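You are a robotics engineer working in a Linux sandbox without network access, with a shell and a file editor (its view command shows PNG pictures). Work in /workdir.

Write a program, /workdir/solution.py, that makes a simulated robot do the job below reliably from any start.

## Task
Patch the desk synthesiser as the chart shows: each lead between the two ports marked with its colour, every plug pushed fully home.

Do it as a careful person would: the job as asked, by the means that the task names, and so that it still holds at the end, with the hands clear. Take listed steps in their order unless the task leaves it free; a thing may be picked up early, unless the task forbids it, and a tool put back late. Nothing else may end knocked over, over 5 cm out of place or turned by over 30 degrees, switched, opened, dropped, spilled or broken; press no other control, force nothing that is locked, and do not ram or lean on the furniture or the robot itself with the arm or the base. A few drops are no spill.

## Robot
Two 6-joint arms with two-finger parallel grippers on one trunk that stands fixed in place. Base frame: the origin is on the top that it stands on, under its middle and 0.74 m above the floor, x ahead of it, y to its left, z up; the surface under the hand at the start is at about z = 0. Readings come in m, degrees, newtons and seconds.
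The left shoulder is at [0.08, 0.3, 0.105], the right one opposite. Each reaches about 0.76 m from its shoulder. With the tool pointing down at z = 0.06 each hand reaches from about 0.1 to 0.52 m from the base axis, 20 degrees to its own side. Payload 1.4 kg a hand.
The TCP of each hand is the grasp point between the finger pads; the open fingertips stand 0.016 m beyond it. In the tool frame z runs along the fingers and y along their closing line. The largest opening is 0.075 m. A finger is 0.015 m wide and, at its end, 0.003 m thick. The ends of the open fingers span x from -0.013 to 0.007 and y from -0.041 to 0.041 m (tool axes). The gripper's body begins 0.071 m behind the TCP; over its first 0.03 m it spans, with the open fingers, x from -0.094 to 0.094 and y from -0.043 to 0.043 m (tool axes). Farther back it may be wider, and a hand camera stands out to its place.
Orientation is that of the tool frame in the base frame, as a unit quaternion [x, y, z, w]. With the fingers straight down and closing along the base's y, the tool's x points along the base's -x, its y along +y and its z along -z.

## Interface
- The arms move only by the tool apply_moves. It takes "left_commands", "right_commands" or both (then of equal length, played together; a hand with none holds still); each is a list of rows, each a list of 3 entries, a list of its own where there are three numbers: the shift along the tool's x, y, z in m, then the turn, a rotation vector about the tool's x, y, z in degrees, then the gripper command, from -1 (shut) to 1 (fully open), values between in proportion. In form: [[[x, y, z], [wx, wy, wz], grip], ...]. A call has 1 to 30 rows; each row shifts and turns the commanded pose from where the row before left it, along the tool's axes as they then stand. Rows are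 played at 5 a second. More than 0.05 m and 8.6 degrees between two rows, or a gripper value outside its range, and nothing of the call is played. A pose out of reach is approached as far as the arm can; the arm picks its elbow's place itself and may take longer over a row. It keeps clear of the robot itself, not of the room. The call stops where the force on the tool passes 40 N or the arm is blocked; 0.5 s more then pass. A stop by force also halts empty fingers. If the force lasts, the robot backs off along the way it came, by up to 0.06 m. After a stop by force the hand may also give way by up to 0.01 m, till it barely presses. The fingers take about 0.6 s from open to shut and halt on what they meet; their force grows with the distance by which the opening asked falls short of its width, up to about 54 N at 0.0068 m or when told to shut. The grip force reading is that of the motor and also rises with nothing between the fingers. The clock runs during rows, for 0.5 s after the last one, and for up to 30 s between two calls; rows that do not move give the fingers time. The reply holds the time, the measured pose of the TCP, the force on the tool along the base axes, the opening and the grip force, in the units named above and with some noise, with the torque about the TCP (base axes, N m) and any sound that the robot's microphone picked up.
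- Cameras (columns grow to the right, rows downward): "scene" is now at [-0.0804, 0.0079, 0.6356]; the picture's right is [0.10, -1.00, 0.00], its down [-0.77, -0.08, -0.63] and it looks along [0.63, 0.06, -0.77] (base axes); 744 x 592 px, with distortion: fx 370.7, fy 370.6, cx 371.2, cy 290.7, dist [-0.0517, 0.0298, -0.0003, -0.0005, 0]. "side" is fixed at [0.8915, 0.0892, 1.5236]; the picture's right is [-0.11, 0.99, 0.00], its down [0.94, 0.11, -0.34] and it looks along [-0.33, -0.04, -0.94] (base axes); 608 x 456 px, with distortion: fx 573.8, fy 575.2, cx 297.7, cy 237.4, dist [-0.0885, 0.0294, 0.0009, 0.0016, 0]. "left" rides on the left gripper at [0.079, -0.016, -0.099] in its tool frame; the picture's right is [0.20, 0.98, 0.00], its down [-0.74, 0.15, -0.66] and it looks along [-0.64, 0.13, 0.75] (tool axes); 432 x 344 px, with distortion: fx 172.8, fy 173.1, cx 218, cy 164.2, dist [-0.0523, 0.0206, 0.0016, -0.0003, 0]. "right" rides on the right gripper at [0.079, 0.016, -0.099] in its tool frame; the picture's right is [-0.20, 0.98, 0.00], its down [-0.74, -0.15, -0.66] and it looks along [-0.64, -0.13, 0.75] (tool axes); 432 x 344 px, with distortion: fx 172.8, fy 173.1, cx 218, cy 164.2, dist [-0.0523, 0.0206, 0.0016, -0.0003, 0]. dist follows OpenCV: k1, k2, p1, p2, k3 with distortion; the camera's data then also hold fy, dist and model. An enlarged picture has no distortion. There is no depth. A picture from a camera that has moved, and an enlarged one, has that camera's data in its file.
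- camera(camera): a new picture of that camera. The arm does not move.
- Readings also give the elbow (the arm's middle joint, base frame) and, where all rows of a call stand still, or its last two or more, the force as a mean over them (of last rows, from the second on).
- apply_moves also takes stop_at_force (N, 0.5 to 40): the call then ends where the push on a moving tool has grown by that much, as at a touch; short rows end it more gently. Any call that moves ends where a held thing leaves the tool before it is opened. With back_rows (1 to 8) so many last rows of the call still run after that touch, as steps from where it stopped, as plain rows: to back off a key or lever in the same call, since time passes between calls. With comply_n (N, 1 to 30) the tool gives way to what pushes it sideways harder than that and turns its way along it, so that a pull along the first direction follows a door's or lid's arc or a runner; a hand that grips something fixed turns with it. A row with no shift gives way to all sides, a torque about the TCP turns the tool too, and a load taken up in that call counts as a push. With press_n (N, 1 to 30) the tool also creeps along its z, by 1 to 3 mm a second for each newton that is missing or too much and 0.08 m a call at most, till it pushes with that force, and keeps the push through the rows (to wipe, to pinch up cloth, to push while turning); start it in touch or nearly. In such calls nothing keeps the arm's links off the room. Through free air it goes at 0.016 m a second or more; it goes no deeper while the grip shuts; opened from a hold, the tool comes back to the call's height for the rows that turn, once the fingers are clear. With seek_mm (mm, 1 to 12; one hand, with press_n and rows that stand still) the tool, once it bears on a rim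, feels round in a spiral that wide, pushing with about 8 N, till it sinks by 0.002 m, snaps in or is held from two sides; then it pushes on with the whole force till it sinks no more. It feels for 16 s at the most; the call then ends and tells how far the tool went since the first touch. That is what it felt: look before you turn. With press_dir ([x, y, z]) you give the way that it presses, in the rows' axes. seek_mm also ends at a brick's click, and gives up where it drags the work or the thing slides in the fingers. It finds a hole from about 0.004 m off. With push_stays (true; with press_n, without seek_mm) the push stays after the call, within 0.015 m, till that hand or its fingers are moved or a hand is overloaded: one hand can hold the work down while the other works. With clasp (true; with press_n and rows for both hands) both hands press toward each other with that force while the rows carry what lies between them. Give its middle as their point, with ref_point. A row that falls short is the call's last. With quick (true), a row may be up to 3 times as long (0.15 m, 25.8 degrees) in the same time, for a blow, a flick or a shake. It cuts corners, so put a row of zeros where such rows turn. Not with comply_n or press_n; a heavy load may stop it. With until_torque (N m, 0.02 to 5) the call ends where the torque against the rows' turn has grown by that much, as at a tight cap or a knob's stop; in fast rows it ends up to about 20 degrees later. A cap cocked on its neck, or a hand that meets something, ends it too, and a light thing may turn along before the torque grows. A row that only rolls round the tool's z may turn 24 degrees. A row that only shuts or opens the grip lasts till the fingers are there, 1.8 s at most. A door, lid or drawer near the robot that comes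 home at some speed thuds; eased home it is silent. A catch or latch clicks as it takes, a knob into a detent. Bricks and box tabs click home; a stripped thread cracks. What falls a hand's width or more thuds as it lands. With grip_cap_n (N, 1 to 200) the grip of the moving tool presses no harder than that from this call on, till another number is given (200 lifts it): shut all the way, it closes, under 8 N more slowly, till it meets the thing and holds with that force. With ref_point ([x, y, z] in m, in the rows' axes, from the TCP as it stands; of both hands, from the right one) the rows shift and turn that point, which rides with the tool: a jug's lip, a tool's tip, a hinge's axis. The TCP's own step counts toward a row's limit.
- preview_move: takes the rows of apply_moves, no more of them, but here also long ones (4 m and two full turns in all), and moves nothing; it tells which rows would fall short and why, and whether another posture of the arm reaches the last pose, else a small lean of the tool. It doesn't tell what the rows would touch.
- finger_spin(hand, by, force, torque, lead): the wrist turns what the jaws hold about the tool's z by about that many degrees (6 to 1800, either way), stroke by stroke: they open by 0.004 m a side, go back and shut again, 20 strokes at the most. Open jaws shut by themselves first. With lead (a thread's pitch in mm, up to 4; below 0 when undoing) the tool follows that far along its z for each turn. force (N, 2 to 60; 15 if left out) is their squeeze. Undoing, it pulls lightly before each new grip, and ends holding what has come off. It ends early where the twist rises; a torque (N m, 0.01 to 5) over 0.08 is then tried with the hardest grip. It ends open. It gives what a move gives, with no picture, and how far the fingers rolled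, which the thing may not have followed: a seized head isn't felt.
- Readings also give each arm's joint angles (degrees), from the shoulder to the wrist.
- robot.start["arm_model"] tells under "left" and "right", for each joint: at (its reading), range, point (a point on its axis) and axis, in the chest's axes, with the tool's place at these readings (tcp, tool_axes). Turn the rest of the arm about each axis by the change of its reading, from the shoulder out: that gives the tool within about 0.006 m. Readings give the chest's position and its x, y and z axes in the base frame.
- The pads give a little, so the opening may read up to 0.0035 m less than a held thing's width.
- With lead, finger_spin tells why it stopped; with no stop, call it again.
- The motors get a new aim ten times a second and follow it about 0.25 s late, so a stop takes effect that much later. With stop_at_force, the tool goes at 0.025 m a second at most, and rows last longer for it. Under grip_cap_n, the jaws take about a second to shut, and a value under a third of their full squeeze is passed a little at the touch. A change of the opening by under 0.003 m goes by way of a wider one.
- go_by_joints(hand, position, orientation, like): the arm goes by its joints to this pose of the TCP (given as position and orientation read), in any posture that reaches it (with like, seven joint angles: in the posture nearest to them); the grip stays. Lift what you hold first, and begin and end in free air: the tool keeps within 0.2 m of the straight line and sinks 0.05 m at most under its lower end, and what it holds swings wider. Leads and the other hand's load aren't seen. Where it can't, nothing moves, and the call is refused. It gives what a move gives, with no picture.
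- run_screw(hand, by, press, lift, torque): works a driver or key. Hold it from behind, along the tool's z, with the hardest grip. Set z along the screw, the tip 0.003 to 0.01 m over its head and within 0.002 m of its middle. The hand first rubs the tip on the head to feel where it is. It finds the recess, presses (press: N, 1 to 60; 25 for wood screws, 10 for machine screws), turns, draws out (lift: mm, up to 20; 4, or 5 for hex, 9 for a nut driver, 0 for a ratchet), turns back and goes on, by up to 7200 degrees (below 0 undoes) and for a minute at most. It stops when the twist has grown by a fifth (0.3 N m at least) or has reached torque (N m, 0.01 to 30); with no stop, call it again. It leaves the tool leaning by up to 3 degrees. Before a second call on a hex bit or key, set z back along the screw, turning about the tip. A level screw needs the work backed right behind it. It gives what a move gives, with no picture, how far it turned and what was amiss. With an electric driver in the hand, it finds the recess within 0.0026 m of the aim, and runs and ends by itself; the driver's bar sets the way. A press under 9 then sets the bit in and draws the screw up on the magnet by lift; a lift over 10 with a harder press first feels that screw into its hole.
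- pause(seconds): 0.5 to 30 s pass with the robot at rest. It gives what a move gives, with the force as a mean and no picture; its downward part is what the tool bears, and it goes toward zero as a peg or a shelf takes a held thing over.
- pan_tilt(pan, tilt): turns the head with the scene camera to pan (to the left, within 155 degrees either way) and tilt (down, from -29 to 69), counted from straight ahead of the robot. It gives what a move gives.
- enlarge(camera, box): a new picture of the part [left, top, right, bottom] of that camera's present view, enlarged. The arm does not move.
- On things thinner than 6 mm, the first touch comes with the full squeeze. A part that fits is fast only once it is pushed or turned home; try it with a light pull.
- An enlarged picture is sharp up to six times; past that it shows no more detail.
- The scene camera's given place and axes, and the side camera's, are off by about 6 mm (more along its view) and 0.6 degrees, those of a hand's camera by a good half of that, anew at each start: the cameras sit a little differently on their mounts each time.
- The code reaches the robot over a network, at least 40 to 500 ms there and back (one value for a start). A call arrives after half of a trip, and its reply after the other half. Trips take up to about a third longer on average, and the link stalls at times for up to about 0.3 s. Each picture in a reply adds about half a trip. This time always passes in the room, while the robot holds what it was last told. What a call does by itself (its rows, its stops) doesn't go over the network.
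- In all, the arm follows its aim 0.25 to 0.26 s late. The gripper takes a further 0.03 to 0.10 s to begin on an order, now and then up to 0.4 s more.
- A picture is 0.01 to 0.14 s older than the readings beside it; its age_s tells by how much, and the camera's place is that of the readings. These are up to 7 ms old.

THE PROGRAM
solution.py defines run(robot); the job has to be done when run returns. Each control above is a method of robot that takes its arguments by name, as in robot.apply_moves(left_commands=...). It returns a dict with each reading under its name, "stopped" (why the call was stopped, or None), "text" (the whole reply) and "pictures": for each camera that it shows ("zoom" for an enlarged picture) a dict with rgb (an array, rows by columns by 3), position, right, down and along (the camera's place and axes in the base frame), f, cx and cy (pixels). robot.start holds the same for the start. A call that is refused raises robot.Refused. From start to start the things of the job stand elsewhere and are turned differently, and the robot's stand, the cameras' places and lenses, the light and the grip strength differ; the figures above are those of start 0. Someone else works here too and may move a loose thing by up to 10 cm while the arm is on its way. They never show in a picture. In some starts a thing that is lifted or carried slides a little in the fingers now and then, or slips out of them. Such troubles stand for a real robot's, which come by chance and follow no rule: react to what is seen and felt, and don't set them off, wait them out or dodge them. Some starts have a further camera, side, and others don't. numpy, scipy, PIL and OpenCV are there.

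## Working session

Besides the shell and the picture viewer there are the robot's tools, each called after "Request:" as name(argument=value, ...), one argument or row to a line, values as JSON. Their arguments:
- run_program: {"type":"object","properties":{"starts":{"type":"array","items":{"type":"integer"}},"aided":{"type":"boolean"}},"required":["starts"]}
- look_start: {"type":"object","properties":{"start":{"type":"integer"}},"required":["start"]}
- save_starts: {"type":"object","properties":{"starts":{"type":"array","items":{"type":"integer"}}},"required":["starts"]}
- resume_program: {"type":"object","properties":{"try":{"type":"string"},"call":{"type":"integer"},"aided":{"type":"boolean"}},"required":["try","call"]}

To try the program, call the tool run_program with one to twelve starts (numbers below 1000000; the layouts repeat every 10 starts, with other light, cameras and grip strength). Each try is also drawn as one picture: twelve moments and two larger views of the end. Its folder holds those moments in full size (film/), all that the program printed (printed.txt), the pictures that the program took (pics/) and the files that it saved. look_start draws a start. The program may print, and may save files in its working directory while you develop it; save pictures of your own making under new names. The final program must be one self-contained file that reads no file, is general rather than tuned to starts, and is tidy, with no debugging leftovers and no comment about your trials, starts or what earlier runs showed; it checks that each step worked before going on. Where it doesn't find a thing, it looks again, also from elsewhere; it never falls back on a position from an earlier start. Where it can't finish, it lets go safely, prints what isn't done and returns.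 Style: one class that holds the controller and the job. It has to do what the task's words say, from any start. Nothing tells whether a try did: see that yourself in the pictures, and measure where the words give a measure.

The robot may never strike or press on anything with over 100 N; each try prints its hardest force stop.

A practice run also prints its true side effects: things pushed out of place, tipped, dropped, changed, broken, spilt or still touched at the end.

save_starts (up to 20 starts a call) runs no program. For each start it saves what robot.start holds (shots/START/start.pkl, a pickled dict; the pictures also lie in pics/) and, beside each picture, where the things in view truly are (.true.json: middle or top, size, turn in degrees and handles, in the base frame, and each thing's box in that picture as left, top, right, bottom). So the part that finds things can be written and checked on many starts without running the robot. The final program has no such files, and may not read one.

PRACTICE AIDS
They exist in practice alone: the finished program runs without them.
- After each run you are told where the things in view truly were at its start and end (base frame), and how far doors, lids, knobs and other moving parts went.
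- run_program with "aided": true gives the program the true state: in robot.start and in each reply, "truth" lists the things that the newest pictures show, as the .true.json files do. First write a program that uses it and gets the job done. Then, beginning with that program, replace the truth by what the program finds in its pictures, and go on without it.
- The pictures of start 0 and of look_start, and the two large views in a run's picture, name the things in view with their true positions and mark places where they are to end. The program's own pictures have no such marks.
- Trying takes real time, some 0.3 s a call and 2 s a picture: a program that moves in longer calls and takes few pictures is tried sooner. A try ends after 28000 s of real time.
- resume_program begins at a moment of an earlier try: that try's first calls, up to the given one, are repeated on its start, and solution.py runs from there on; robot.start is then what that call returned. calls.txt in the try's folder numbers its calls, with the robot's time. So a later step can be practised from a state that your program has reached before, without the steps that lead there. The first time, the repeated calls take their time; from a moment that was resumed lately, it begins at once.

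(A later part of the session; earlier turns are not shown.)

```bash
cd /workdir && cat src/c_vision.py src/f_steps.py
```

```text
    # Cameras

    @staticmethod
    def camera_pose(picture):
        axes = np.array([picture["right"], picture["down"], picture["along"]]).T
        return pose(picture["position"], Rotation.from_matrix(axes).as_matrix())

    def camera_frame(self, camera):
        if camera == "scene":
            return self.scene_fix @ self.camera_pose(self.lenses["scene"])
        arm = self.arms[camera]
        return self.tool(arm) @ arm.mount @ twist(arm.errors[12:])

    def look(self, camera, targets, margin=0.02):
        """An enlarged view of one or more places, as far as the camera takes them in."""
        lens, frame = self.lenses[camera], self.camera_frame(camera)
        whole = SimpleNamespace(frame=frame, f=lens["f"], centre=[lens["cx"], lens["cy"]])
        full = np.array(lens["rgb"].shape[1::-1])
        rim = np.reshape(targets, (-1, 1, 3)) + margin * np.r_[frame[:3, :2].T, -frame[:3, :2].T]
        rim = np.clip(project(whole, rim.reshape(-1, 3)), 0, full)
        half = full / 2 * np.clip((np.ptp(rim, axis=0) / full).max(), 1 / 7, 1)
        middle = np.clip((rim.min(0) + rim.max(0)) / 2, half, full - half)
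        box = np.r_[middle - half, middle + half].round().astype(int).tolist()
        picture = self.robot.enlarge(camera=camera, box=box)["pictures"]["zoom"]
        return SimpleNamespace(camera=camera, frame=frame, rgb=picture["rgb"].astype(np.float32) / self.whites[camera],
                               f=picture["f"], centre=np.array([picture["cx"], picture["cy"]]), layers={},
                               hands=[(arm, self.tool(arm), self.opening(arm)) for arm in self.arms.values()])

    def balance(self, view):
        """Learns a camera's colour cast from the panel, whose pale columns add up to grey."""
        pale = sample(view, view.rgb, out_of(self.synth, PORTS + 0.018 * Y))
        cast = pale[pale.min(1) >= 0.6 * pale.min(1).max()].mean(0)
        self.whites[view.camera] *= cast / cast.mean()

    # Panel and chart

    @staticmethod
    def ink(view, frame, middle, half, step):
        """A face-on map of the dark print round a point of a plane."""
        xs, ys = (np.arange(-round(h / step), round(h / step) + 1) * step for h in half)
        points = out_of(frame, grid(xs, ys, [0])[:, :, 0] + middle)
        shown = in_picture(view, points)
        grey = sample(view, view.rgb, points).mean(-1)
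        paper = cv2.morphologyEx(grey, cv2.MORPH_CLOSE, np.ones((int(0.011 / step) | 1,) * 2))
        return (paper - grey) / (paper + 0.08) * shown

    @staticmethod
    def ring(step, radius, hole):
        reach = round(0.0108 / step)
        r = norm(grid(*[np.arange(-reach, reach + 1) * step] * 2))
        soft = max(0.0006, 0.8 * step)
        return (0.8 * ramp(hole - r, -soft / 2, soft / 2) + 0.6 * np.exp(-((r - radius) / soft) ** 2)).astype("f4")

    @staticmethod
    def best_shift(responses, spots, step):
        """Where a pattern of spots meets the most response, each in its map: mean and shift."""
        total = sum(np.roll(response, -(spot[:2] / step).round().astype(int), (0, 1))
                    for response, spot in zip(responses, spots)) / len(spots)
        index = np.unravel_index(total.argmax(), total.shape)
        return total.max(), np.append((index - (np.array(total.shape) - 1) / 2) * step, 0)

    @staticmethod
    def widened(response):
        return cv2.GaussianBlur(cv2.dilate(np.maximum(response, 0) ** 2, np.ones((7, 7))), (0, 0), 1.5)

    def search_panel(self, view, guess, reach, turns):
        """The pose near the guess at which the panel's marks show best in this view."""
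        ink, responses = self.ink(view, guess, 0, (reach + 0.09, reach + 0.14), 0.0008), []
        for _, pattern in self.marks:
            pattern = cv2.GaussianBlur(pattern, (3, 3), 0)[::2, ::2]
            padded = np.pad(ink, [(size // 2, (size - 1) // 2) for size in pattern.shape])
            responses.append(self.widened(cv2.matchTemplate(padded, pattern, cv2.TM_CCOEFF_NORMED)))
        spots = np.array([middle for middle, _ in self.marks])
        fits = [(*self.best_shift(responses, spots @ turn(Z, yaw).T, 0.0008), yaw) for yaw in turns]
        _, shift, yaw = max(fits, key=lambda fit: fit[0])
        return guess @ pose(shift, turn(Z, yaw))

    def match_marks(self, view, synth, reach, least=0.66):
        """The panel's marks that show within reach of where they should, and their pixels."""
        step, found, pixels = 0.0004, [], []
        for middle, pattern in self.marks:
            half = (np.array(pattern.shape) // 2) * step
            if not in_picture(view, out_of(synth, middle + grid([-1, 1], [-1, 1], [0]) * [*half, 0] * 0.7)).all():
                continue
            match = cv2.matchTemplate(self.ink(view, synth, middle, half + reach, step), pattern, cv2.TM_CCOEFF_NORMED)
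            i, j = np.unravel_index(match.argmax(), match.shape)
            if match[i, j] < least or not (0 < i < len(match) - 1 and 0 < j < match.shape[1] - 1):
                continue
            fine = [(a - c) / min(2 * (a - 2 * b + c), -1e-9)
                    for a, b, c in (match[i - 1:i + 2, j], match[i, j - 1:j + 2])]
            shift = (np.add((i, j), fine) - (np.array(match.shape) - 1) / 2) * step
            found.append(middle)
            pixels.append(project(view, out_of(synth, middle + [*shift, 0])))
        return np.reshape(found, (-1, 3)), np.reshape(pixels, (-1, 2))

    def register(self, view, slack=0.003):
        """Corrects the view's pose by the marks on the panel; returns how many of them agree."""
        first, motion = view.frame, np.zeros(6)
        spread = np.repeat([slack, 3 * slack], 3)

        def misses(motion):
            view.frame = first @ twist(motion * spread)
            return np.r_[(project(view, out_of(self.synth, found)) - pixels).ravel() / 0.4, motion]

        for reach in (0.011 + slack, 0.003):
            found, pixels = self.match_marks(view, self.synth, reach)
            for loss in ("soft_l1", "cauchy"):
                motion = least_squares(misses, motion, loss=loss, f_scale=1.5, max_nfev=40).x
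            agreeing = (norm(misses(motion)[:-6].reshape(-1, 2)) < 3).sum()
        if agreeing < 2:
            view.frame = first
        return agreeing

    def find_panel(self):
        """Finds the synthesiser, corrects the head camera by it and learns its lettering."""
        ahead = pose([0.43, 0, PANEL_Z])
        for pan, tilt in ((0, 55), (-20, 50), (20, 50), (0, 40)):
            self.reading = self.robot.pan_tilt(pan=pan, tilt=tilt)
            self.lenses["scene"] = self.robot.camera(camera="scene")["pictures"]["scene"]
            view = self.look("scene", ahead[:3, 3], 0.28)
            self.marks = [(port, self.ring(0.0004, 0.0081, 0.0038)) for port in PORTS]
            self.synth = self.search_panel(view, ahead, 0.2, np.arange(-40, 41, 2) * DEG)
            view = self.look("scene", self.synth[:3, 3], 0.13)
            if self.follow_panel(view, self.synth) and self.register(view) >= 12:
                self.scene_fix = view.frame @ np.linalg.inv(self.camera_pose(self.lenses["scene"]))
                for label in np.r_[PORTS + 0.0175 * X, PORTS[::3] - 0.027 * X]:
                    self.marks.append((label, self.ink(view, self.synth, label, (0.0072, 0.018), 0.0004)))
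                self.mat = self.synth
                return self.balance(view)
        raise Setback("the synthesiser was not found")

    def follow_panel(self, view, guess):
        """Slides and turns the synthesiser's pose on the desk till it fits a head camera view."""
        found, pixels = self.match_marks(view, guess, 0.008)
        if len(found) < 5:
            return False

        def moved(slide):
            return guess @ pose([*slide[:2], 0], turn(Z, slide[2]))

        fit = least_squares(lambda slide: (project(view, out_of(moved(slide), found)) - pixels).ravel(),
                            np.zeros(3), loss="soft_l1")
        if np.median(abs(fit.fun)) > 4:
            return False
        self.synth = moved(fit.x)
        return True

    def track_panel(self):
        """Checks where the synthesiser stands now."""
        view = self.look("scene", self.synth[:3, 3], 0.13)
        if not self.follow_panel(view, self.synth):
            guess = self.search_panel(self.look("scene", self.synth[:3, 3], 0.25), self.synth, 0.13, np.arange(-30, 31, 2) * DEG)
            view = self.look("scene", guess[:3, 3], 0.13)
            if not self.follow_panel(view, guess):
                raise Setback("the synthesiser's ports do not show")
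        for plug in self.plugs:
            if plug.port is not None:
                plug.point = np.append(self.hole(plug.port)[:2], plug.point[2])

    def panel_moved(self):
        """Whether the synthesiser has left the place where it was last seen."""
        before = out_of(self.synth, PORTS)
        try:
            self.track_panel()
        except Setback:
            return True
        return norm(out_of(self.synth, PORTS) - before).max() > 0.003

    def hole(self, port):
        return out_of(self.synth, PORTS[port])

    def locate(self, arm, view):
        """Corrects a hand's view by the panel, and the arm's errors too if they prove far off; says whether it could."""
        if self.register(view) >= 4 or self.learn_errors(arm, view, 6):
            return True
        view.frame = self.camera_frame(arm.hand)
        return self.register(view) >= 4

    def learn_errors(self, arm, view, least):
        """If so many marks show in a hand's view, refits the arm's errors to its pose and the earlier ones."""
        if self.register(view, 0.012) < 4 or self.register(view) < least:
            return False
        arm.sightings.append((self.joints(arm), view.frame))
        joints, frames = map(np.array, zip(*arm.sightings))
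        spread = np.repeat([DEG, 3 * DEG, 0.6 * DEG, 0.012, 0.004, 0.003, 0.004, 0.3 * DEG], [3, 3, 3, 2, 1, 2, 1, 3])
        probes = np.array([[0, 0, 0.04, 1], [0.06, 0, 0.16, 1], [-0.06, 0, 0.16, 1], [0, -0.08, 0.16, 1]]).T

        def misses(errors):
            cameras = self.true_pose(arm, joints, errors * spread) @ arm.mount @ twist((errors * spread)[12:])
            return np.r_[((cameras - frames) @ probes)[:, :3].ravel() / 0.0007, errors]

        arm.errors = least_squares(misses, arm.errors / spread, loss="soft_l1", f_scale=2).x * spread
        return True

    def read_chart(self, view):
        """Finds the chart in a view and notes the colour that it gives each port."""
        step, fits = 0.001, []
        for x, yaw in itertools.product(np.arange(0.2, 0.33, 0.012), np.arange(-12, 13, 3) * DEG):
            sheet = pose([x, 0, 0], turn(Z, yaw) @ SHEET_AXES) @ pose([-0.15, 0, 0])
            response = self.widened(self.dot_response(view, sheet, (0.15, 0.32), step))
            score, shift = self.best_shift(itertools.repeat(response), SHEET_DOTS + 0.15 * X, step)
            fits.append((score - abs(shift[0]), sheet @ pose(shift + 0.15 * X)))
        sheet = max(fits, key=lambda fit: fit[0])[1]
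        spots, scores = [], []
        for spot in SHEET_DOTS:
            response = self.dot_response(view, sheet @ pose(spot), (0.018, 0.018), step / 2)
            index = np.unravel_index(response.argmax(), response.shape)
            spots.append(spot + np.append(np.subtract(index, len(response) // 2) * step / 2, 0))
            scores.append(response.max())
        pixels = project(view, out_of(sheet, np.array(spots)))

        def standing(place):
            return pose([*place[:2], 0], turn(Z, place[2]) @ SHEET_AXES)

        fit = least_squares(lambda place: (project(view, out_of(standing(place), SHEET_DOTS)) - pixels).ravel(),
                            [*sheet[:2, 3], 0], loss="soft_l1")
        if min(scores[:15]) < 0.3 or np.median(abs(fit.fun)) > 2.5:
            return False
        patch = grid([-1, 0, 1], [-1, 0, 1], [0]).reshape(-1, 3) * 0.003
        spots = np.array(spots)[:, None] + patch
        fill = np.median(sample(view, view.rgb, out_of(sheet, spots)), 1)
        beside = np.concatenate([spots + 0.018 * Y, spots - 0.018 * Y], 1)
        paper = np.percentile(sample(view, view.rgb, out_of(sheet, beside)).mean(-1), 70, axis=1)
        likeness = np.array([self.colour_map(fill[None], colour, 2)[0] for colour in COLOURS])
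        likeness[-1] *= ramp(fill.mean(1) / (paper + 0.001), 0.8, 1.2)
        rows, ports = linear_sum_assignment(np.repeat(likeness[:, :15], 2, 0), maximize=True)
        if likeness[rows // 2, ports].min() < 0.1:
            return False
        self.chart = standing(fit.x)
        self.wanted = dict(zip(COLOURS, ports.reshape(-1, 2).tolist()))
        return True

    def trace_chart(self):
        """Corrects the chart's place by the bright ends of its top edge, which the upper arms pass closely."""
        along = np.linspace(0.16, 0.26, 20)
        edge = grid([-0.307], np.r_[along, -along], [-0.002]).reshape(-1, 3)
        view = self.look("scene", out_of(self.chart, edge), 0.04)
        tries = grid(*[np.arange(-20, 21) * 0.0015] * 2, np.arange(-8, 9) * 0.5 * DEG).reshape(-1, 3)
        sheets = pose(self.chart[:3, 3] + tries * [1, 1, 0], turn(Z, tries[:, 2]) @ self.chart[:3, :3])
        points = edge @ np.swapaxes(sheets[:, :3, :3], 1, 2) + sheets[:, None, :3, 3]
        before, on, behind = (sample(view, view.rgb, points + x * X).min(-1) for x in (-0.008, 0, 0.008))
        scores = np.maximum(on - np.maximum(before, behind), 0) @ np.sign(0.21 - abs(edge[:, 1]))
        self.chart = sheets[np.argmax(scores - 10 * norm(tries * [1, 1, 0.2]))]

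    @staticmethod
    def dot_response(view, sheet, half, step):
        """A face-on map of how much each place of the sheet looks like the middle of a dot."""
        xs, ys = (np.arange(-round(h / step), round(h / step) + 1) * step for h in half)
        image = sample(view, view.rgb, out_of(sheet, grid(xs, ys, [0])[:, :, 0])).min(-1)
        down, across = np.gradient(cv2.GaussianBlur(image, (0, 0), 0.0006 / step))
        slope = (down + 1j * across) ** 2
        slope /= abs(slope) + (12 * step) ** 2
        offsets = grid(*[np.arange(-round(0.012 / step), round(0.012 / step) + 1) * step] * 2) @ [1, 1j]
        rim = np.exp(-((abs(offsets) - 0.0085) / 0.0016) ** 2)
        rim = rim / rim.sum() * np.exp(2j * np.angle(offsets))
        return sum(cv2.matchTemplate(part(slope).astype("f4"), part(rim).astype("f4"), cv2.TM_CCORR)
                   for part in (np.real, np.imag))

    # Getting ready

    def viewpoints(self, arm, targets):
        """Safe postures that show the hand's camera most of the targets past the shut fingers.

        Returns their joints, the camera's place from the targets' middle, and the share that shows.
        """
        joints = self.random.uniform([-75, -16, 22, -60, -82, -112], [75, 60, 120, 82, 82, 112], (60000, 6)) * DEG
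        tools = self.chain(arm, joints + arm.errors[:6])[0]
        cameras = tools @ arm.mount
        local = (targets - cameras[:, None, :3, 3]) @ cameras[:, :3, :3]
        across, down = np.moveaxis(local[..., :2] / np.maximum(local[..., 2:], 1e-3), -1, 0)
        fingers = (down > -0.33) & (abs(across) < 0.3 + 0.55 * down + 0.3 * (down > 0.3))
        share = ((abs(across) < 1.2) & (abs(down) < 0.93) & ~fingers).mean(1)
        able = share > 0.5
        if not self.wanted:
            able &= -arm.side * joints[:, 0] < 20 * DEG
        able[able] = (self.clearance(arm, joints[able], 0.01) > 0.045) & (self.brush(arm, joints[able]) == 0)
        if not able.any():
            raise Setback(f"the {arm.hand} hand finds no place to look from")
        return joints[able], cameras[able, :3, 3] - targets.mean(0), share[able]

    def calibrate(self, arm):
        """Looks at the panel from unlike postures to learn where the hand truly is."""
        options, eyes, share = self.viewpoints(arm, out_of(self.synth, PORTS))
        easy = (options[:, 2] > 40 * DEG) & (options[:, 3] < 72 * DEG)
        options = options[easy & (share > 0.85) & (norm(eyes) < 0.33) & (unit(eyes)[:, 2] > 0.45)]
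        visited = [self.joints(arm)]
        while len(arm.sightings) < 7:
            if len(visited) > 14 or not len(options):
                raise Setback(f"the {arm.hand} hand's camera does not make out the panel")
            visited.append(options[np.argmax(norm((options[:, None] - visited) * [2, 2, 1, 1, 1, 1]).min(1))])
            self.travel(arm, visited[-1])
            view = self.look(arm.hand, out_of(self.synth, PORTS), 0.03)
            if len(arm.sightings) < 4:
                seen = self.search_panel(view, self.synth, 0.05, np.arange(-8, 9, 2) * DEG)
                view.frame = self.synth @ np.linalg.inv(seen) @ view.frame
            if self.learn_errors(arm, view, 10):
                self.balance(view)

    def study_chart(self):
        """Reads the chart, which stands between the arms and faces away from the head."""
        targets = out_of(self.chart, grid([-0.22, -0.155, -0.09], np.linspace(-0.23, 0.11, 7), [0]).reshape(-1, 3))
        for attempt in range(8):
            arm = self.arms["right" if attempt % 2 else "left"]
            with contextlib.suppress(Setback):
                options, eyes, share = self.viewpoints(arm, targets)
                self.travel(arm, options[np.argmax(3 * share + unit(eyes) @ SHEET_AXES[:, 2])])
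                self.read_chart(self.look(arm.hand, targets))
            self.rest(arm)
            if self.wanted:
                return self.trace_chart()
        raise Setback("the chart could not be read")

    def prepare(self):
        self.find_panel()
        for arm in self.arms.values():
            arm.grip = -0.9
            self.rest(arm)
        for arm in self.arms.values():
            self.calibrate(arm)
            self.rest(arm)
        self.study_chart()
        for colour in self.wanted:
            ends = [SimpleNamespace(colour=colour, point=None, axis=None, port=None, goal=None, home=False, pushes=0)
                    for _ in range(2)]
            ends[0].mate, ends[1].mate = ends[::-1]
            self.plugs += ends

    # Finding the leads

    def survey(self, loose):
        """Looks for the plugs of a loose lead till one is found that a hand can take."""
        found = []
        for guesses in self.search_rounds(loose[0].colour):
            self.spot_plugs(loose[0].colour, guesses, found)
            for plug, fit in itertools.zip_longest(loose, found):
                plug.point, plug.axis = (fit.point, fit.axis) if fit else (None, None)
            if any(np.isfinite(self.plan(plug).cost) for plug in loose[:len(found)]):
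                break

    def search_rounds(self, colour):
        """Guesses at loose plugs: in the head camera's view, then in the hands' views."""
        middles = [np.array([0.4, y, MAT_Z + BODY_RADIUS]) for y in (-0.44, 0, 0.44)]
        self.overview = self.overview or [self.look("scene", middle, 0.24) for middle in middles]
        yield [guess for view, middle in zip(self.overview, middles) for guess in self.likely_plugs(view, colour, middle, 0.3)]
        patches = [out_of(self.synth, np.array(place)) for place in
                   ([0.11, -0.09, -0.04], [0.11, 0.09, -0.04], [-0.02, 0, 0], [-0.02, -0.28, -0.04], [-0.02, 0.28, -0.04])]
        patches = [np.array([x, y, 0.01]) for x in (0.2, 0.42, 0.02) for y in (0.53, -0.53)] + patches
        known = [plug.point for plug in self.plugs if plug.colour == colour and plug.point is not None]
        if known:
            patches = [patch for patch in sorted(patches, key=lambda patch: norm(patch - known[0])) if norm(patch - known[0]) < 0.5]
        for patch in patches:
            arm = self.arms["left" if patch[1] > self.synth[1, 3] - 0.01 else "right"]
            with contextlib.suppress(Setback):
                options, eyes, share = self.viewpoints(arm, patch + grid([-0.1, 0, 0.1], [-0.1, 0, 0.1], [0]).reshape(-1, 3))
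                cost = 10 * norm(eyes - [0.02, 0, 0.25]) - 5 * share + 0.3 * norm(options - self.joints(arm))
                self.reach(arm, options[cost.argmin()], 0.004)
                yield self.likely_plugs(self.look(arm.hand, patch, 0.2), colour, patch, 0.2)

    def close_views(self, arm, target, radius=0.05):
        return [self.look(camera, target, radius) for camera in (arm.hand, "scene")]

    def refit(self, views, plug):
        """Fits a loose plug anew in close views, near where it was thought to be."""
        def place(tries):
            axes = unit(axis + tries[:, 3:])
            return middle + tries[:, :3] + axes * BODY / 2, axes

        middle, axis, middles = self.middle(plug), plug.axis, []
        for view, spread in zip(views, ((0.005, 0.15), (0.003, 0.04))):
            point, axis = self.scatter_fit([view], plug.colour, place, np.repeat(spread, 3))
            middle = point - axis * BODY / 2
            middles.append(middle)
        fit = self.edge_fit(views, plug.colour, point, axis, (), middles[0] - middle, 0.002)
        return self.rested(views, plug.colour, fit, 0.002)

    def seek_hanging(self, views, plug, spot, kink):
        """Looks for a plug that hangs near the spot, up to kink off the plumb: in the head's view, then along its lines of sight."""
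        def best_tilts(view):
            axes = turn(unit((spot - view.frame[:3, 3]) * [1, 1, 0]), np.arange(-kink, kink + DEG, 8 * DEG)) @ -Z
            scores = np.array([self.hanging_scores(view, plug.colour, points, axis, 0.0025) for axis in axes])
            return scores.max(0), axes[scores.argmax(0)]

        points = spot + grid([0], np.arange(-0.14, 0.14, 0.003), np.arange(-0.07, 0.13, 0.006))[0]
        scores = best_tilts(views[1])[0]
        scores *= 1 + (scores == maximum_filter(scores, 7))
        points = points.reshape(-1, 3)[np.argsort(-scores.ravel())[:12], None] + np.arange(-2, 3)[:, None] * 0.008 * Z
        points = points + np.arange(-0.09, 0.09, 0.0035)[:, None, None, None] * unit(points - views[1].frame[:3, 3])
        points = points[points[..., 2] > spot[2] - 0.03]
        (near, near_axes), (far, far_axes) = map(best_tilts, views)
        best = np.argmax(near * far)
        slopes = [axis / -axis[2] for axis in (near_axes[best], far_axes[best])]
        plug.point, plug.axis = points[best], unit(sum(slopes) + Z)
        return near[best] > 0.08 and far[best] > 0.04

    def spot_hanging(self, views, plug):
        """Fits a hanging plug anew near where it was; gives nothing if the hand's camera does not show it there."""
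        hand, head = views
        eye = head.frame[:3, 3]
        places = plug.point + 0.0015 * grid([0], np.arange(-14, 15), np.arange(-13, 14))[0]
        covered = self.hidden(head, self.outline(places[::2, ::2], plug.axis, eye)[0]).repeat(2, 0).repeat(2, 1)[1:, 1:]
        far = np.where(covered, 0.45, self.plug_scores(head, plug.colour, places, plug.axis, 0.0011)).mean(-1)
        about = maximum_filter(far, 3)
        likely = about >= np.percentile(about, 80)
        depths = 0.0018 * np.arange(-12, 13)[:, None] * unit(plug.point - eye)
        points = (places[likely] + depths[:, None]).reshape(-1, 3)
        near = self.hanging_scores(hand, plug.colour, points, plug.axis, 0.0014)
        best = np.argmax(near * self.held_scores(hand, plug.colour, points, plug.axis) * np.tile(about[likely], len(depths)) ** 8
                         * np.exp(-(norm(points - plug.point) / 0.018) ** 2))
        places = places + depths[best // likely.sum()]
        other = places.reshape(-1, 3)[np.argmax(far * np.exp(-(norm(places - points[best]) / 0.012) ** 2))]
        ties = [(station, Y, other[1] + station * plug.axis[1], 0.0007) for station in (SHAFT, -BODY)]
        if near[best] > 0.015:
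            return self.edge_fit(views, plug.colour, other, plug.axis, ties, points[best] - other, 0.002)

    def gauge(self, plug):
        """How far the plug's shoulder stands above its port, and how well it shows there: 0 if the port is empty."""
        view = self.look("scene", self.hole(plug.port) + 0.02 * Z, 0.08)
        if self.register(view) < 2 and self.panel_moved():
            view = self.look("scene", self.hole(plug.port) + 0.02 * Z, 0.08)
        heights = np.arange(-0.002, SHAFT - 0.005, 0.00025)
        scores = self.plug_scores(view, plug.colour, self.hole(plug.port) + heights[:, None] * Z, -Z, 0.0007)
        scores = np.delete(scores, np.r_[SHAFT_SIDES, TIP], 1).mean(1)
        empty = (norm(self.match_marks(view, self.synth, 0.002, 0.8)[0] - PORTS[plug.port]) < 0.001).any()
        return heights[scores.argmax()], 0 if empty else scores.max()

    def inspect(self, plug):
        """Checks by sight that a plug stands in its port, and how deep; a poor view does not gainsay its snap."""
        height, score = self.gauge(plug)
        if score < (0.01 if plug.home else 0.12):
            plug.point, plug.port, plug.home = None, None, False
        elif not plug.home or score > 0.33 and height > 0.003:
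            plug.point = self.hole(plug.port) + height * Z
            plug.home = plug.port == plug.goal and score > 0.33 and height < 0.001
```

```bash
cd /workdir && sed -n 1,75p src/d_plugs.py; cat ed.py mk.sh x1.py dev.py; cat fake.py
```

```text
    # Seeing plugs

    @staticmethod
    def colour_map(rgb, colour, leeway=1):
        """How much each pixel looks like the lead's colour, from 0 to 1."""
        hue, saturation, value = cv2.split(cv2.cvtColor(rgb, cv2.COLOR_RGB2HSV))
        if COLOURS[colour] is None:
            return ramp(saturation, 0.36, 0.2) * ramp(value, 0.15, 0.7)
        middle, spread, least = COLOURS[colour]
        off = abs((hue - middle + 180) % 360 - 180) / spread
        return ramp(off, 1.3 * leeway, 0.7 / leeway) * ramp(saturation, least - 0.08, least + 0.1) * ramp(value, 0.05, 0.14)

    def layers(self, view, colour, blur):
        """The view's colours and its likeness to the lead, blurred by so many pixels."""
        key = colour, max(round(2 * np.log2(blur)), -1)
        if key not in view.layers:
            layers = np.dstack([np.sqrt(view.rgb), self.colour_map(view.rgb, colour)]).astype(np.float32)
            view.layers[key] = cv2.GaussianBlur(layers, (0, 0), 2 ** (key[1] / 2))
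        return view.layers[key]

    @staticmethod
    def outline(points, axes, eye):
        """Samples of plugs' outlines as seen from the eye: place, outward direction, station."""
        sides = ([(t, BODY_RADIUS) for t in np.linspace(-0.002, 0.002 - BODY, 8)]
                 + [(t, SHAFT_RADIUS) for t in np.linspace(0.006, SHAFT - 0.003, 7)]
                 + [(-0.033, 0.00375), (-0.036, 0.0033)])
        rims = ([(-0.0001, 0.0068, a, 1) for a in (35, 50, 130, 145)]
                + [(0.0001 - BODY, 0.0068, a, -1) for a in (30, 40, 140, 150)]
                + [(SHAFT - 0.0029, SHAFT_RADIUS, a, 1) for a in range(45, 136, 15)])
        station, radius, angle, end = np.array([(*side, a, 0) for side in sides for a in (0, 180)] + rims).T
        axes = axes[..., None, :]
        middles = points[..., None, :] + station[:, None] * axes
        ray = unit(eye - middles)
        across = unit(np.cross(axes, ray))
        depth = np.cross(across, axes) * -np.sign(dot(ray, axes) * end)[..., None]
        cos, sin = np.cos(angle * DEG)[:, None], np.sin(angle * DEG)[:, None]
        lengthwise = np.cross(ray, across) * end[:, None]
        rounded = station[:, None] > 0
        outward = unit(across * cos * np.where(rounded, 1, abs(dot(ray, axes))[..., None] + 1e-6) + lengthwise * sin)
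        return middles + radius[:, None] * np.where(rounded, outward, across * cos + depth * sin), outward, station

    def hidden(self, view, points):
        """Which points a hand, an arm, the synthesiser or the picture's edge hides."""
        eye = view.frame[:3, 3]
        steps = np.cumsum(np.linspace(0.001, 0.008, 20) if view.camera in HANDS else np.linspace(0.001, 0.028, 32))
        sight = points[..., None, :] + unit(eye - points)[..., None, :] * steps[:, None]
        blocked = box_distance(into(self.synth, sight), [-0.128, -0.16, -0.05], [0.08, 0.16, 0]) < 0
        for arm, tool, opening in view.hands:
            x, y, z = np.moveaxis(into(tool, sight), -1, 0)
            back, out = 0.018 - z, abs(y) - opening / 2
            within = (back > 0) & (back < 0.18) & (x < 0.008) & (x > np.maximum(-0.009 - 1.2 * back, -0.096))
            blocked |= within & np.where(back < 0.075, (out > -0.0008) & (out < 0.005 + 0.35 * back), abs(y) < 0.045)
            if view.camera != arm.hand:
                links = self.chain(arm, self.solve(arm, tool))[1][1:5]
                for start, end in zip(links, links[1:]):
                    blocked |= line_distance(sight, start, end) < 0.035
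        return blocked.any(-1) | ~in_picture(view, points)

    def edge_strength(self, colour, inner, outer, station):
        """How much pairs of samples just inside and outside an outline speak for it."""
        contrast = norm(inner[..., :3] - outer[..., :3])
        likeness = inner[..., 3] * (1 - (0.8 if COLOURS[colour] else 0.2) * outer[..., 3])
        metal = 1 - inner[..., 3] * (0.8 if COLOURS[colour] else 0)
        return contrast / (contrast + 0.06) * np.where(station > 0, metal, likeness)

    def edge_samples(self, view, colour, points, axes, gap):
        """Samples at a gap inside and outside the outlines of supposed plugs, and their stations."""
        places, outward, station = self.outline(points, axes, view.frame[:3, 3])
        layers = self.layers(view, colour, 0.45 * gap * view.f / max(into(view.frame, points)[..., 2].mean(), 0.05))
        shown = in_picture(view, places + 2 * gap * outward)[..., None]
        return *(sample(view, layers, places + side * gap * outward) * shown for side in (-1, 1)), station

    def plug_scores(self, view, colour, points, axes, gap):
        """The edge strength along the outlines of supposed plugs, with gap as the tolerance.

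import re,glob
def rep(old,new,n=1):
    hits=[f for f in sorted(glob.glob('/workdir/src/[a-z]_*.py')) if old in open(f).read()]
    assert hits,('missing',old[:70])
    assert n==0 or sum(open(f).read().count(old) for f in hits)==n,('count',old[:70])
    for f in hits:
        s=open(f).read(); open(f,'w').write(s.replace(old,new))
def meth(name,new):
    """replace a whole method"""
    for f in sorted(glob.glob('/workdir/src/[a-z]_*.py')):
        s=open(f).read()
        m=re.search(r'(    @staticmethod\n)?    def '+name+r'\(.*?(?=^    (def|@|#) ?|^def |\Z)',s,re.S|re.M)
        if m and (m.start()==0 or s[m.start()-1]=='\n'):
            open(f,'w').write(s[:m.start()]+(new.strip('\n')+'\n\n' if new.strip() else '')+s[m.end():]); return
    raise Exception('no '+name)
#!/bin/bash
cd /workdir; cat src/[a-z]_*.py dev.py $1 > solution.py; python3 -m py_compile solution.py && echo built
def run(robot):
  try:
    _fails[1]=9
    P=Patcher(_Spy(robot))
    _wrap('prepare',lambda self,r:(save(self,'prep'),log('synth',self.synth[:3,3],self.synth[1,0]/DEG,[a.errors[9:11] for a in self.arms.values()])))
    snapping('catch','hand_over','enter','let_go')
    _limit[0]=4700
    P.work()
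    log('all' if all(p.home for p in P.plugs) else 'not done',_stamp(P))
  except Exception: log(_tb.format_exc())


import pickle as _pk, time as _time, os as _os, traceback as _tb
np.set_printoptions(precision=4,suppress=True,linewidth=250)
_log=open('log.txt','w'); _t0=_time.time()
def log(*a):
    _log.write(' '.join(str(x) for x in a)+'\n'); _log.flush()
_limit=[1e9]
class _Spy:
    def __init__(s,r): s.r=r; s.start=r.start; s.Refused=r.Refused; s.n=0; s.truth=None
    def __getattr__(s,k):
        def f(**kw):
            if _time.time()-_t0>_limit[0]: raise RuntimeError('late')
            out=getattr(s.r,k)(**kw); s.n+=1
            if out.get('truth'): s.truth=out['truth']
            if k=='apply_moves':
                extra=[l for l in out['text'].split('\n') if l.strip() and not l.startswith(('left_','right_','chest','head','time','stops so far')) and 'allow a turn' not in l]
                if extra: log('      TEXT',s.n,extra)
            return out
        return f
def _truth(self,colour,near=None):
    t=[x for x in self.robot.truth or [] if x['name']==colour+' patch plug']
    if near is not None: t=sorted(t,key=lambda x:norm(np.array(x['centre'])-near))[:1]
    return [(list(map(float,x['centre'])),x.get('tilt')) for x in t]
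def _wrap(name,after=None,before=None):
    f=getattr(Patcher,name,None)
    if f is None: return
    def g(self,*a,**k):
        if before: before(self,*a,**k)
        r=f(self,*a,**k)
        if after: after(self,r,*a,**k)
        return r
    setattr(Patcher,name,g)
def _short(x):
    if isinstance(x,list): return x[0].colour
    if hasattr(x,'hand'): return x.hand
    if hasattr(x,'mate'): return f'{x.colour}@{x.point} ax {None if x.axis is None else x.axis.round(2)} port {x.port}'
    if isinstance(x,float): return round(x/DEG)
    return x
def _stamp(self): return '[#%d t%.0f r%.0f]'%(self.robot.n,self.reading['time'],_time.time()-_t0)
for _n in ('calibrate','study_chart','enter','seat','push','survey','hand_over','set_down','let_go','take','advance','hang','catch','hover','line_up','insert'):
    _wrap(_n,before=lambda self,*a,_n=_n,**k: log(_stamp(self),_n,*map(_short,a)))
def _looked(self,v,*a): v.n=self.robot.n; v.sig=int((v.rgb*255).round().astype(int).sum())
_wrap('look',_looked)
_wrap('register',lambda self,r,v,*a: log('      reg',v.n,r,(1000*((v.frame-v.f0)@[0,0,.125,1])[:3]).round(1)),lambda self,v,*a: setattr(v,'f0',v.frame))
_wrap('read_chart',lambda self,r,v: (log('chart',v.n,r,self.wanted,None if self.chart is None else (self.chart[:3,3],self.chart[0,1]/DEG)),_dump(self,'chart',[v],None)))
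_os.makedirs('fits',exist_ok=True)
def _state(self): return {k:v for k,v in self.__dict__.items() if k not in('robot','reading','lenses','marks')}
def _dump(self,kind,views,args):
    vs=[SimpleNamespace(**{k:x for k,x in v.__dict__.items() if k not in('rgb','layers')}) for v in views]
    _dump.k=getattr(_dump,'k',0)+1
    _pk.dump((kind,vs,args,self.robot.truth,_state(self)),open('fits/%04d_%s_%d.pkl'%(self.robot.n,kind,_dump.k),'wb'))
def _fit(f): return f'c {f.point-0.004*f.axis} ax {f.axis.round(2)} tilt {np.degrees(np.arccos(-f.axis[2])):.0f} dr {(f.drift*1000).round(1)} sc {f.body:.2f} {f.shaft:.2f}'
_depth=[0]
def _edge(self,f,views,colour,point,axis,ties=(),*a,**k):
    if not _depth[0]:
        log('      fit',[v.n for v in views],_fit(f),_truth(self,colour,f.point)); _dump(self,'fit',views,(colour,point,axis,ties,[f]))
_wrap('edge_fit',_edge)
def _spotted(self,f,view,colour,resting):
    _depth[0]=0; log('      ray',view.n,colour,_fit(f),_truth(self,colour,f.point)); _dump(self,'ray',[view],(colour,resting,[f]))
_wrap('fit_on_ray',_spotted,lambda *a: _depth.__setitem__(0,1))
def _refitted(self,f,views,plug):
    _depth[0]=0; log('      refit',[v.n for v in views],_fit(f),_truth(self,plug.colour,f.point)); _dump(self,'refit',views,(plug,[f]))
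_wrap('refit',_refitted,lambda *a: _depth.__setitem__(0,1))
_wrap('plan',lambda self,r,plug: log('    plan',_short(plug),'goal',plug.goal,'->',r.arm.hand,'slant %.0f angle %.0f cost %.1f'%(r.slant/DEG,r.angle/DEG,r.cost)))
_wrap('gauge',lambda self,r,plug: log('    gauge',self.robot.n,plug.colour,plug.port,plug.home,'h %.1f sc %.2f'%(r[0]*1000,r[1]),_truth(self,plug.colour,plug.point)))
_wrap('bear',lambda self,r,arm,goal,F: log('        bear',self.robot.n,F,'tip',(1000*(self.tip(arm)-PANEL_Z*Z)).round(1),'F',self.reading[arm.hand+'_ft_force']))
_wrap('sight_held',lambda self,r,arm,*a: log('      held',(1000*self.middle(arm.grasp)).round(1),'slant %.1f skew %.1f'%(np.arctan2(arm.grasp.axis[0],arm.grasp.axis[2])/DEG,arm.grasp.axis[1]/DEG),'' if not a else ('miss',(1000*(self.tip(arm)-r)).round(1)),'q',(self.joints(arm)/DEG).round()))
def _steered(self,r,arm,now,goal,*a):
    T=self.tool(arm); h=arm.hand
    log('        steer',self.robot.n,(1000*(goal-now)[:3,3]).round(1),'moved',(1000*(T-self._was)[:3,3]).round(1),'lag',((self.solve(arm,arm.command)-self.joints(arm))/DEG).round(1),'F',self.reading[h+'_ft_force'])
_wrap('steer',_steered,lambda self,arm,*a: setattr(self,'_was',self.tool(arm)))
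_wrap('set_fingers',lambda self,r,arm,*a,**k: log('      fingers',self.robot.n,a,self.opening(arm),self.reading[arm.hand+'_grasp_force']))
def save(self,name):
    d=dict(self.__dict__); d.pop('robot'); _pk.dump(d,open(f'state_{name}.pkl','wb')); log(_stamp(self),'SAVED',name)
def restore(robot,path):
    P=Patcher.__new__(Patcher); P.__dict__.update(_pk.load(open(path,'rb'))); P.robot=_Spy(robot)
    return upgrade(P)
Patcher.note=lambda self,s: log(_stamp(self),'SETBACK',s)
def _snap(self,*a):
    _snap.k=getattr(_snap,'k',0)+1; save(self,'%d'%self.robot.n)
_wrap('advance',before=_snap)

_os.makedirs('snaps',exist_ok=True)
def snap(self,tag,at=None,r=0.2):
    v=self.look('scene',self.synth[:3,3]+0.12*Z if at is None else at,r)
    cv2.imwrite('snaps/%04d_%s.jpg'%(self.robot.n,tag),(v.rgb[...,::-1]*255).astype('u1'))
def snapping(*names):
    for n in names: _wrap(n,lambda self,*a,n=n,**k: snap(self,n))
_wrap('dip',lambda self,r,*a: log('      dip',r))
_wrap('travel',lambda self,r,arm,goal: log('        travel',self.robot.n,arm.hand,(goal/DEG).round(),'span %.3f'%self.span(arm,self.tool(arm)),'open',self.opening(arm)))
def _hung(self,f,views,plug):
    _depth[0]=0; arm=self.arms[views[0].camera]; colour,spot=plug.colour,plug.point
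    if not f: log('      hanging',[v.n for v in views],None); return
    log('      hanging',[v.n for v in views],_fit(f),_truth(self,colour,f.point),'off',(1000*(self.middle(f)+f.drift*[1,0,1]-out_of(self.tool(arm),PINCH))*[1,-arm.side,1]).round()); _dump(self,'hang',views,(colour,spot,[f]))
_wrap('spot_hanging',_hung,lambda *a: _depth.__setitem__(0,1))
_fails=[0,2]
def _note(self,s):
    log(_stamp(self),'SETBACK',s); snap(self,'setback'); _fails[0]+=1
    if _fails[0]>=_fails[1]: raise RuntimeError('enough')
Patcher.note=_note
_wrap('glide',lambda self,r,arm,*a: log('        glide',self.robot.n,arm.hand[0],'z %.0f'%(1000*self.tool(arm)[2,3]),'lag',((self.solve(arm,arm.command)-self.solve(arm,self.read_pose(arm)))/DEG).round(1),'F',self.reading[arm.hand+'_ft_force'],'held' if arm.held else 'free'))
_wrap('seek_hanging',lambda self,r,views,plug,spot,kink: (log('      seek',[v.n for v in views],r,(1000*(plug.point-spot)).round(),plug.axis.round(2),_truth(self,plug.colour,plug.point)),_dump(self,'seek',views,(plug.colour,spot,[SimpleNamespace(point=plug.point,axis=plug.axis)]))))
for _n in ('regrip','stir','lift','rise'):
    _wrap(_n,before=lambda self,*a,_n=_n,**k: log(_stamp(self),_n,a[0].hand))
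def upgrade(P):
    for p in P.plugs: p.__dict__.setdefault('pushes',0)
    for a in P.arms.values():
        if hasattr(a,'grasp'): a.grasp.__dict__.setdefault('entries',[]); a.grasp.__dict__.setdefault('offers',0)
    return P
_wrap('panel_moved',lambda self,r: (log(_stamp(self),'MOVED',(1000*(self.synth-self.mat)[:2,3]).round(),'%.1f'%((self.synth-self.mat)[1,0]/DEG)),snap(self,'moved')) if r else 0)
"""my own stand-in robot on the rough cable model; sight is replaced by the model's state"""
from cab import *
import sys,traceback
class Refused(Exception): pass
class Bot:
    Refused=Refused
    def __init__(s,P): s.P=P; s.t=0; s.n=0; s.T={h:P.read_pose(a) for h,a in P.arms.items()}; s.open={'left':.03,'right':.03}; s.ims=[]; s.worst={}; s.film=0; s.last=0
    def world(s,leads):
        s.W=World(s.P,leads); s.W.open=s.open
        for h in s.T: s.W.place(h,s.T[h])
    def read(s,text=''):
        r=dict(time=s.t,stopped=None,text=text)
        for h,T in s.T.items():
            r[h+'_position']=T[:3,3]; r[h+'_orientation']=Rotation.from_matrix(T[:3,:3]).as_quat(); r[h+'_gripper_width']=s.open[h]-.0013*(h in s.W.held)
        return r
    def shot(s,label): s.ims.append(s.W.draw(430,label+' %.0f'%s.t,yr=s.yr))
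    def pause(s,seconds): s.W.wait(seconds); s.t+=seconds; return s.read()
    def apply_moves(s,**k):
        h=next(x for x in HANDS if x+'_commands' in k); W=s.W; s.n+=1; P=s.P; arm=P.arms[h]
        for sh,rv,g in k[h+'_commands']:
            assert norm(sh)<=.05 and norm(rv)<=8.6,(sh,rv)
            s.T[h]=s.T[h]@twist(np.r_[sh,np.array(rv)*DEG]); want=(g+1)*.0375
            if h in W.held and want>.015:
                n=W.held.pop(h)[0]; F=W.frame(n)
                if not (F[2,0]<-.95 and F[2,3]<PANEL_Z+SHAFT-.003): W.fix(n,False)
            if h not in W.held:
                if want<.014<s.open[h]:
                    for n in [c+e for c in W.names for e in '01']:
                        F=W.frame(n); d=into(s.T[h],F[:3,3]-.014*F[:3,0])-PINCH
                        if norm(d*[1,.4,1])<.008:
                            W.grab(h,shifted(s.T[h],d[1]*s.T[h][:3,1]),n); want=.014
                s.open[h]=want
            W.move(h,s.T[h],.2); s.t+=.2
            q=P.solve(arm,s.T[h]); P.reading=s.read()
            for key,v in (('limit',min((q-JOINT_LOW).min(),(JOINT_HIGH-q).min())/DEG),('gap',1000*P.clearance(arm,q,s.open[h],arm.held,True)),('hands',1000*s.apart()),('brush',-1000*P.brush(arm,q)),('pull',-s.pull())):
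                s.worst[key]=min(s.worst.get(key,999),round(float(v),1))
            if s.film and s.t-s.last>s.film: s.last=s.t; s.shot('')
        W.wait(.8); s.t+=.8
        snap=h in W.held and W.frame(W.held[h][0])[2,0]<-.95 and W.frame(W.held[h][0])[2,3]<PANEL_Z+.0008
        return s.read('snap'*bool(snap))
    def pull(s):
        mujoco.mj_rnePostConstraint(s.W.m,s.W.d); return max(norm(s.W.d.body(n+'s10').cfrc_int[3:]) for n in s.W.names)
    def apart(s):
        P=s.P; B=[]
        for h,a in P.arms.items():
            b=P.hand_balls(a,s.open[h],False); L=P.chain(a,P.solve(a,s.T[h]))[1]
            B.append(np.r_[np.c_[out_of(s.T[h],b[:,:3]),b[:,3]],np.c_[np.r_[np.linspace(L[2],L[3],8),np.linspace(L[3],L[4],3)],np.full(11,.04)]])
        return (cdist(B[0][:,:3],B[1][:,:3])-B[0][:,3:]-B[1][:,3]).min()
class Sim(Patcher):
    def true_fit(s,colour,near):
        F=min((s.robot.W.frame(colour[0]+e) for e in '01'),key=lambda F:norm(F[:3,3]-near))
        return SimpleNamespace(point=F[:3,3],axis=F[:3,0],drift=0*X,score=.7*(norm(F[:3,3]-near)<.06))
    def look(s,camera,*a): s.robot.pause(.5); return SimpleNamespace(frame=s.camera_frame(camera))
    def register(s,*a): return 20
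    def track_panel(s): pass
    def refit(s,views,plug): return s.true_fit(plug.colour,plug.point)
    def spot_hanging(s,views,plug): return s.true_fit(plug.colour,plug.point)
    def seek_hanging(s,views,plug,spot,kink):
        f=s.true_fit(plug.colour,spot); plug.point,plug.axis=f.point,f.axis; print('    seek',(1000*(f.point-spot)).round()); return True
    def survey(s,loose):
        colour=loose[0].colour
        Fs=[s.robot.W.frame(colour[0]+e) for e in '01' if not s.robot.W.d.eq_active[s.robot.W.m.equality('w'+colour[0]+e).id]]
        for p,F in zip([p for p in s.plugs if p.colour==colour and p.port is None],Fs): p.point,p.axis=F[:3,3],F[:3,0]
    def sight_held(s,arm,hole=None):
        if arm.hand not in s.robot.W.held: raise Setback('not in the fingers')
        G=s.robot.W.held[arm.hand][1]; arm.grasp.point,arm.grasp.axis,arm.grasp.shown=G[:3,3],G[:3,0],True; return hole
    def gauge(s,plug): return s.true_fit(plug.colour,plug.point).point[2]-PANEL_Z,.6
    def bear(s,arm,goal,force): s.play(arm,[s.joints_for(arm,shifted(goal,-np.sign(force)*.0004*Z))],.005,2*DEG)
    def note(s,setback):
        print('SETBACK',setback); s.robot.shot('setback'); s.fails-=1
        if s.fails<0: raise RuntimeError
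def watch(name,pic=True):
    f=getattr(Sim,name)
    def g(s,*a,**k):
        r=f(s,*a,**k); b=s.robot; arm=a[0] if a and hasattr(a[0],'hand') else getattr(r,'arm',None)
        if s.loud or b.worst.get('pull',0)<-1 or b.worst.get('hands',99)<10 or b.worst.get('brush',0)<-6 or b.worst.get('limit',9)<-1:
            print('  %-7s'%name,arm and arm.hand[0],a[1] if name=='enter' else '','t%.0f'%b.t,arm and arm.held and 'slant %.0f'%(s.slant(arm)/DEG),arm and (s.joints(arm)/DEG).round().astype(int),' '.join('%s %.1f'%x for x in b.worst.items()))
        b.worst={}
        if pic: b.shot(name)
        return r
    setattr(Sim,name,g)
def make(f='runs/018_start3/state_19.pkl',loud=True):
    P=state(f); P.__class__=Sim; P.loud=loud; P.fails=1
    for a in P.arms.values(): a.errors[:]=0; a.held=None; a.grip=0.; put(P,a,np.array([0,-12,82,70,0,0])*DEG)
    for p in P.plugs: p.port=p.goal=p.point=None; p.home=False; p.pushes=0
    P.robot=Bot(P); P.robot.yr=(.45,-.45); return P
def mat_leads(P):
    return {c:(out_of(P.synth,np.array([x,y,-.039])),-np.sign(y)*P.synth[:3,1],np.sign(y)) for c,x,y in (('r',.042,-.208),('y',-.078,-.208),('b',.042,.208),('o',-.078,.208))}
if __name__=='__main__':
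    for n in ('take','lift','hang','catch','hover','enter','push','hand_over','let_go','regrip'): watch(n,n not in('take','push','lift'))
    P=make(); c=sys.argv[1]; P.robot.world({c[0]:mat_leads(P)[c[0]]}); t0=time.time()
    try: P.patch(c)
    except Exception: traceback.print_exc()
    print(time.time()-t0); sheet(P.robot.ims,4)
```

```bash
cd /workdir && grep -c MOVED runs/03[257]_start*/log.txt | grep -v ':0'; grep -B3 MOVED runs/03[257]_start*/log.txt | grep -v -e steer -e '^--' | cut -c1-170 | head -60; cat off.py | head -40
```

```text
runs/032_start20/log.txt:1
runs/032_start21/log.txt:1
runs/032_start25/log.txt:1
runs/037_start65/log.txt:6
runs/032_start20/log.txt-      held [-2.   0.1 10. ] slant 52.0 skew -0.1  True q [  49.   -1.   56.   14.   -5. -106.]
runs/032_start20/log.txt-[#878 t1160 r2649] enter right 5
runs/032_start20/log.txt-        glide 879 r z 300 lag [ -3.7 -12.   25.8  -0.3  -0.9   1. ] F [-3.4, -0.8, -2.9] held
runs/032_start20/log.txt:[#882 t1166 r2668] MOVED [79.  1.] 0.1
runs/032_start21/log.txt-      held [-1.9  0.3  8.8] slant 57.6 skew 0.6  True q [ 25.  18.  51.  78.  47. -50.]
runs/032_start21/log.txt-[#161 t311 r568] enter right 3
runs/032_start21/log.txt-        glide 162 r z 245 lag [-0.4 -0.8 -0.1 -0.1  0.8  0.1] F [6.0, 1.8, 4.0] held
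runs/032_start21/log.txt:[#165 t314 r581] MOVED [70.  6.] 18.9
runs/032_start25/log.txt-      held [ 0.1 -0.4 11. ] slant 58.2 skew 0.0  True q [  7.   9.  63.  86.  54. -63.]
runs/032_start25/log.txt-[#141 t334 r577] enter right 3
runs/032_start25/log.txt-        glide 142 r z 252 lag [-0.2 -0.3 -0.2 -0.2  0.3  0.1] F [-0.2, 0.3, -0.5] held
runs/032_start25/log.txt:[#145 t337 r592] MOVED [76.  9.] 21.9
runs/037_start65/log.txt-      held [-0.7  0.1 13.8] slant 46.9 skew 0.7  q [36.  8. 77. 55.  5. -8.]
runs/037_start65/log.txt-[#399 t541 r1138] enter right 3
runs/037_start65/log.txt-        glide 400 r z 191 lag [-1.3 -1.4 -1.9  1.1 -0.4 -0.6] F [-3.8, 4.9, -10.3] held
runs/037_start65/log.txt:[#403 t547 r1165] MOVED [-25. -47.] 5.6
runs/037_start65/log.txt-      fingers 412 (np.float64(0.024),) 0.0236 0.0
runs/037_start65/log.txt-[#413 t558 r1205] rise right
runs/037_start65/log.txt-        glide 414 r z 153 lag [-0.5 -0.8 -0.7  1.5 -2.5  0.3] F [-0.1, 2.7, -2.8] held
runs/037_start65/log.txt:[#417 t559 r1223] MOVED [-29. -59.] 6.8
runs/037_start65/log.txt-      held [ 0.8  0.5 11. ] slant 46.6 skew 0.3  q [ 25.  16.  66.  67.  37. -40.]
runs/037_start65/log.txt-[#425 t568 r1268] enter right 0
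runs/037_start65/log.txt-        glide 426 r z 188 lag [-1.5 -2.3 -1.6 -1.3 -1.5 -0.9] F [0.6, 5.8, -8.8] held
runs/037_start65/log.txt:[#429 t574 r1297] MOVED [ -44. -152.] 7.9
runs/037_start65/log.txt-      fingers 438 (np.float64(0.024),) 0.0236 0.1
runs/037_start65/log.txt-[#439 t585 r1350] rise right
runs/037_start65/log.txt-        glide 440 r z 152 lag [-0.8 -1.  -0.5 -1.2 -1.9 -1.1] F [0.1, 4.6, -4.1] held
runs/037_start65/log.txt:[#443 t587 r1369] MOVED [ -47. -203.] 9.0
runs/037_start65/log.txt-      held [ 1.6  0.3 11.7] slant 46.5 skew 0.1  q [  3.   2.  81.  71.  41. -47.]
runs/037_start65/log.txt-[#451 t596 r1411] enter right 4
runs/037_start65/log.txt-        glide 452 r z 190 lag [-1.5 -0.9 -2.7 -3.3 -1.7 -1.3] F [-5.4, 8.7, -11.0] held
runs/037_start65/log.txt:[#455 t600 r1440] MOVED [ -46. -230.] 8.0
runs/037_start65/log.txt-        glide 481 r z 109 lag [-0.1 -0.6 -0.2 -0.2  0.2 -0.4] F [3.5, -1.1, -0.4] free
runs/037_start65/log.txt-[#481 t632 r1603] rise right
runs/037_start65/log.txt-        glide 482 r z 134 lag [-0.2 -0.6 -1.   0.3  0.3 -0.5] F [-0.1, 0.9, -2.9] free
runs/037_start65/log.txt:[#485 t633 r1619] MOVED [ -52. -485.] 4.8
"""offline helpers"""
import numpy as np, cv2, pickle, glob, json, time, os, tools
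np.set_printoptions(precision=4,suppress=True,linewidth=170)
exec(''.join(open(f).read() for f in sorted(glob.glob('/workdir/src/[a-z]_*.py'))))
class Fake:
    def __init__(s,st): s.start=pickle.load(open(f'/workdir/shots/{st}/start.pkl','rb'))
def mkview(P,cam,p,frame=None,hands=()):
    return SimpleNamespace(camera=cam,frame=P.camera_pose(p) if frame is None else frame,rgb=p['rgb'].astype('f4')/255,f=p['f'],centre=np.array([p['cx'],p['cy']]),layers={},hands=list(hands))
def draw(P,v,fits,size=300,half=0.05,at=None):
    c=project(v,fits[0].point if at is None else at); r=half*v.f/max(into(v.frame,fits[0].point if at is None else at)[2],.03); k=size/2/r
    M=np.array([[k,0,size/2-k*c[0]],[0,k,size/2-k*c[1]]])
    im=cv2.warpAffine((v.rgb[...,::-1]*255).astype('u1'),M,(size,size),flags=2)
    for f in fits:
        pl,_,_=P.outline(f.point,f.axis,v.frame[:3,3])
        for u,h in zip(project(v,pl),P.hidden(v,pl)):
            cv2.circle(im,tuple(np.clip((M@[*u,1]*16),-1e6,1e6).astype(int)),16,(255,255,0) if h else (255,0,255),-1,16,4)
    if fits and hasattr(fits[0],'body'): cv2.putText(im,'%.2f %.2f'%(fits[0].body,fits[0].shaft),(2,14),0,.5,(0,255,255))
    return im
_pics={}
def picture(run,v):
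    if run not in _pics:
        _pics[run]=[(f[:-5]+'.png',json.load(open(f))) for f in sorted(glob.glob(run+'/pics/*zoom.json'))]
    c=[f for f,j in _pics[run] if abs(j['f']-v.f)<.06 and abs(j['cx']-v.centre[0])<.06 and abs(j['cy']-v.centre[1])<.06]
    if len(c)>1 and hasattr(v,'sig'): c=[f for f in c if abs(int(cv2.imread(f).astype(int).sum())-v.sig)<50] or c
    return cv2.imread(c[-1])[...,::-1].astype('f4')/255
def load(f):
    kind,vs,args,truth,state=pickle.load(open(f,'rb')); P=Patcher.__new__(Patcher); P.__dict__.update(state)
    for v in vs: v.rgb=picture(f.split('/fits/')[0],v); v.layers={}
    return P,kind,vs,args,truth
def state(f):
    P=Patcher.__new__(Patcher); P.__dict__.update(pickle.load(open(f,'rb'))); return P
def put(P,arm,q,opening=None):
    T=P.chain(arm,q)[0]; arm.command=T; P.reading=dict(P.reading)
    P.reading[arm.hand+'_position']=T[:3,3]; P.reading[arm.hand+'_orientation']=Rotation.from_matrix(T[:3,:3]).as_quat()
    if opening is not None: P.reading[arm.hand+'_gripper_width']=opening
_casts={}
def loadb(f,wb=True):
    kind,vs,args,truth,state=pickle.load(open(f,'rb')); P=Patcher.__new__(Patcher); P.__dict__.update(state)
    run=f.split('/fits/')[0]
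    if run not in _casts: _casts[run]=pickle.load(open(run+'/cast.pkl','rb'))
```

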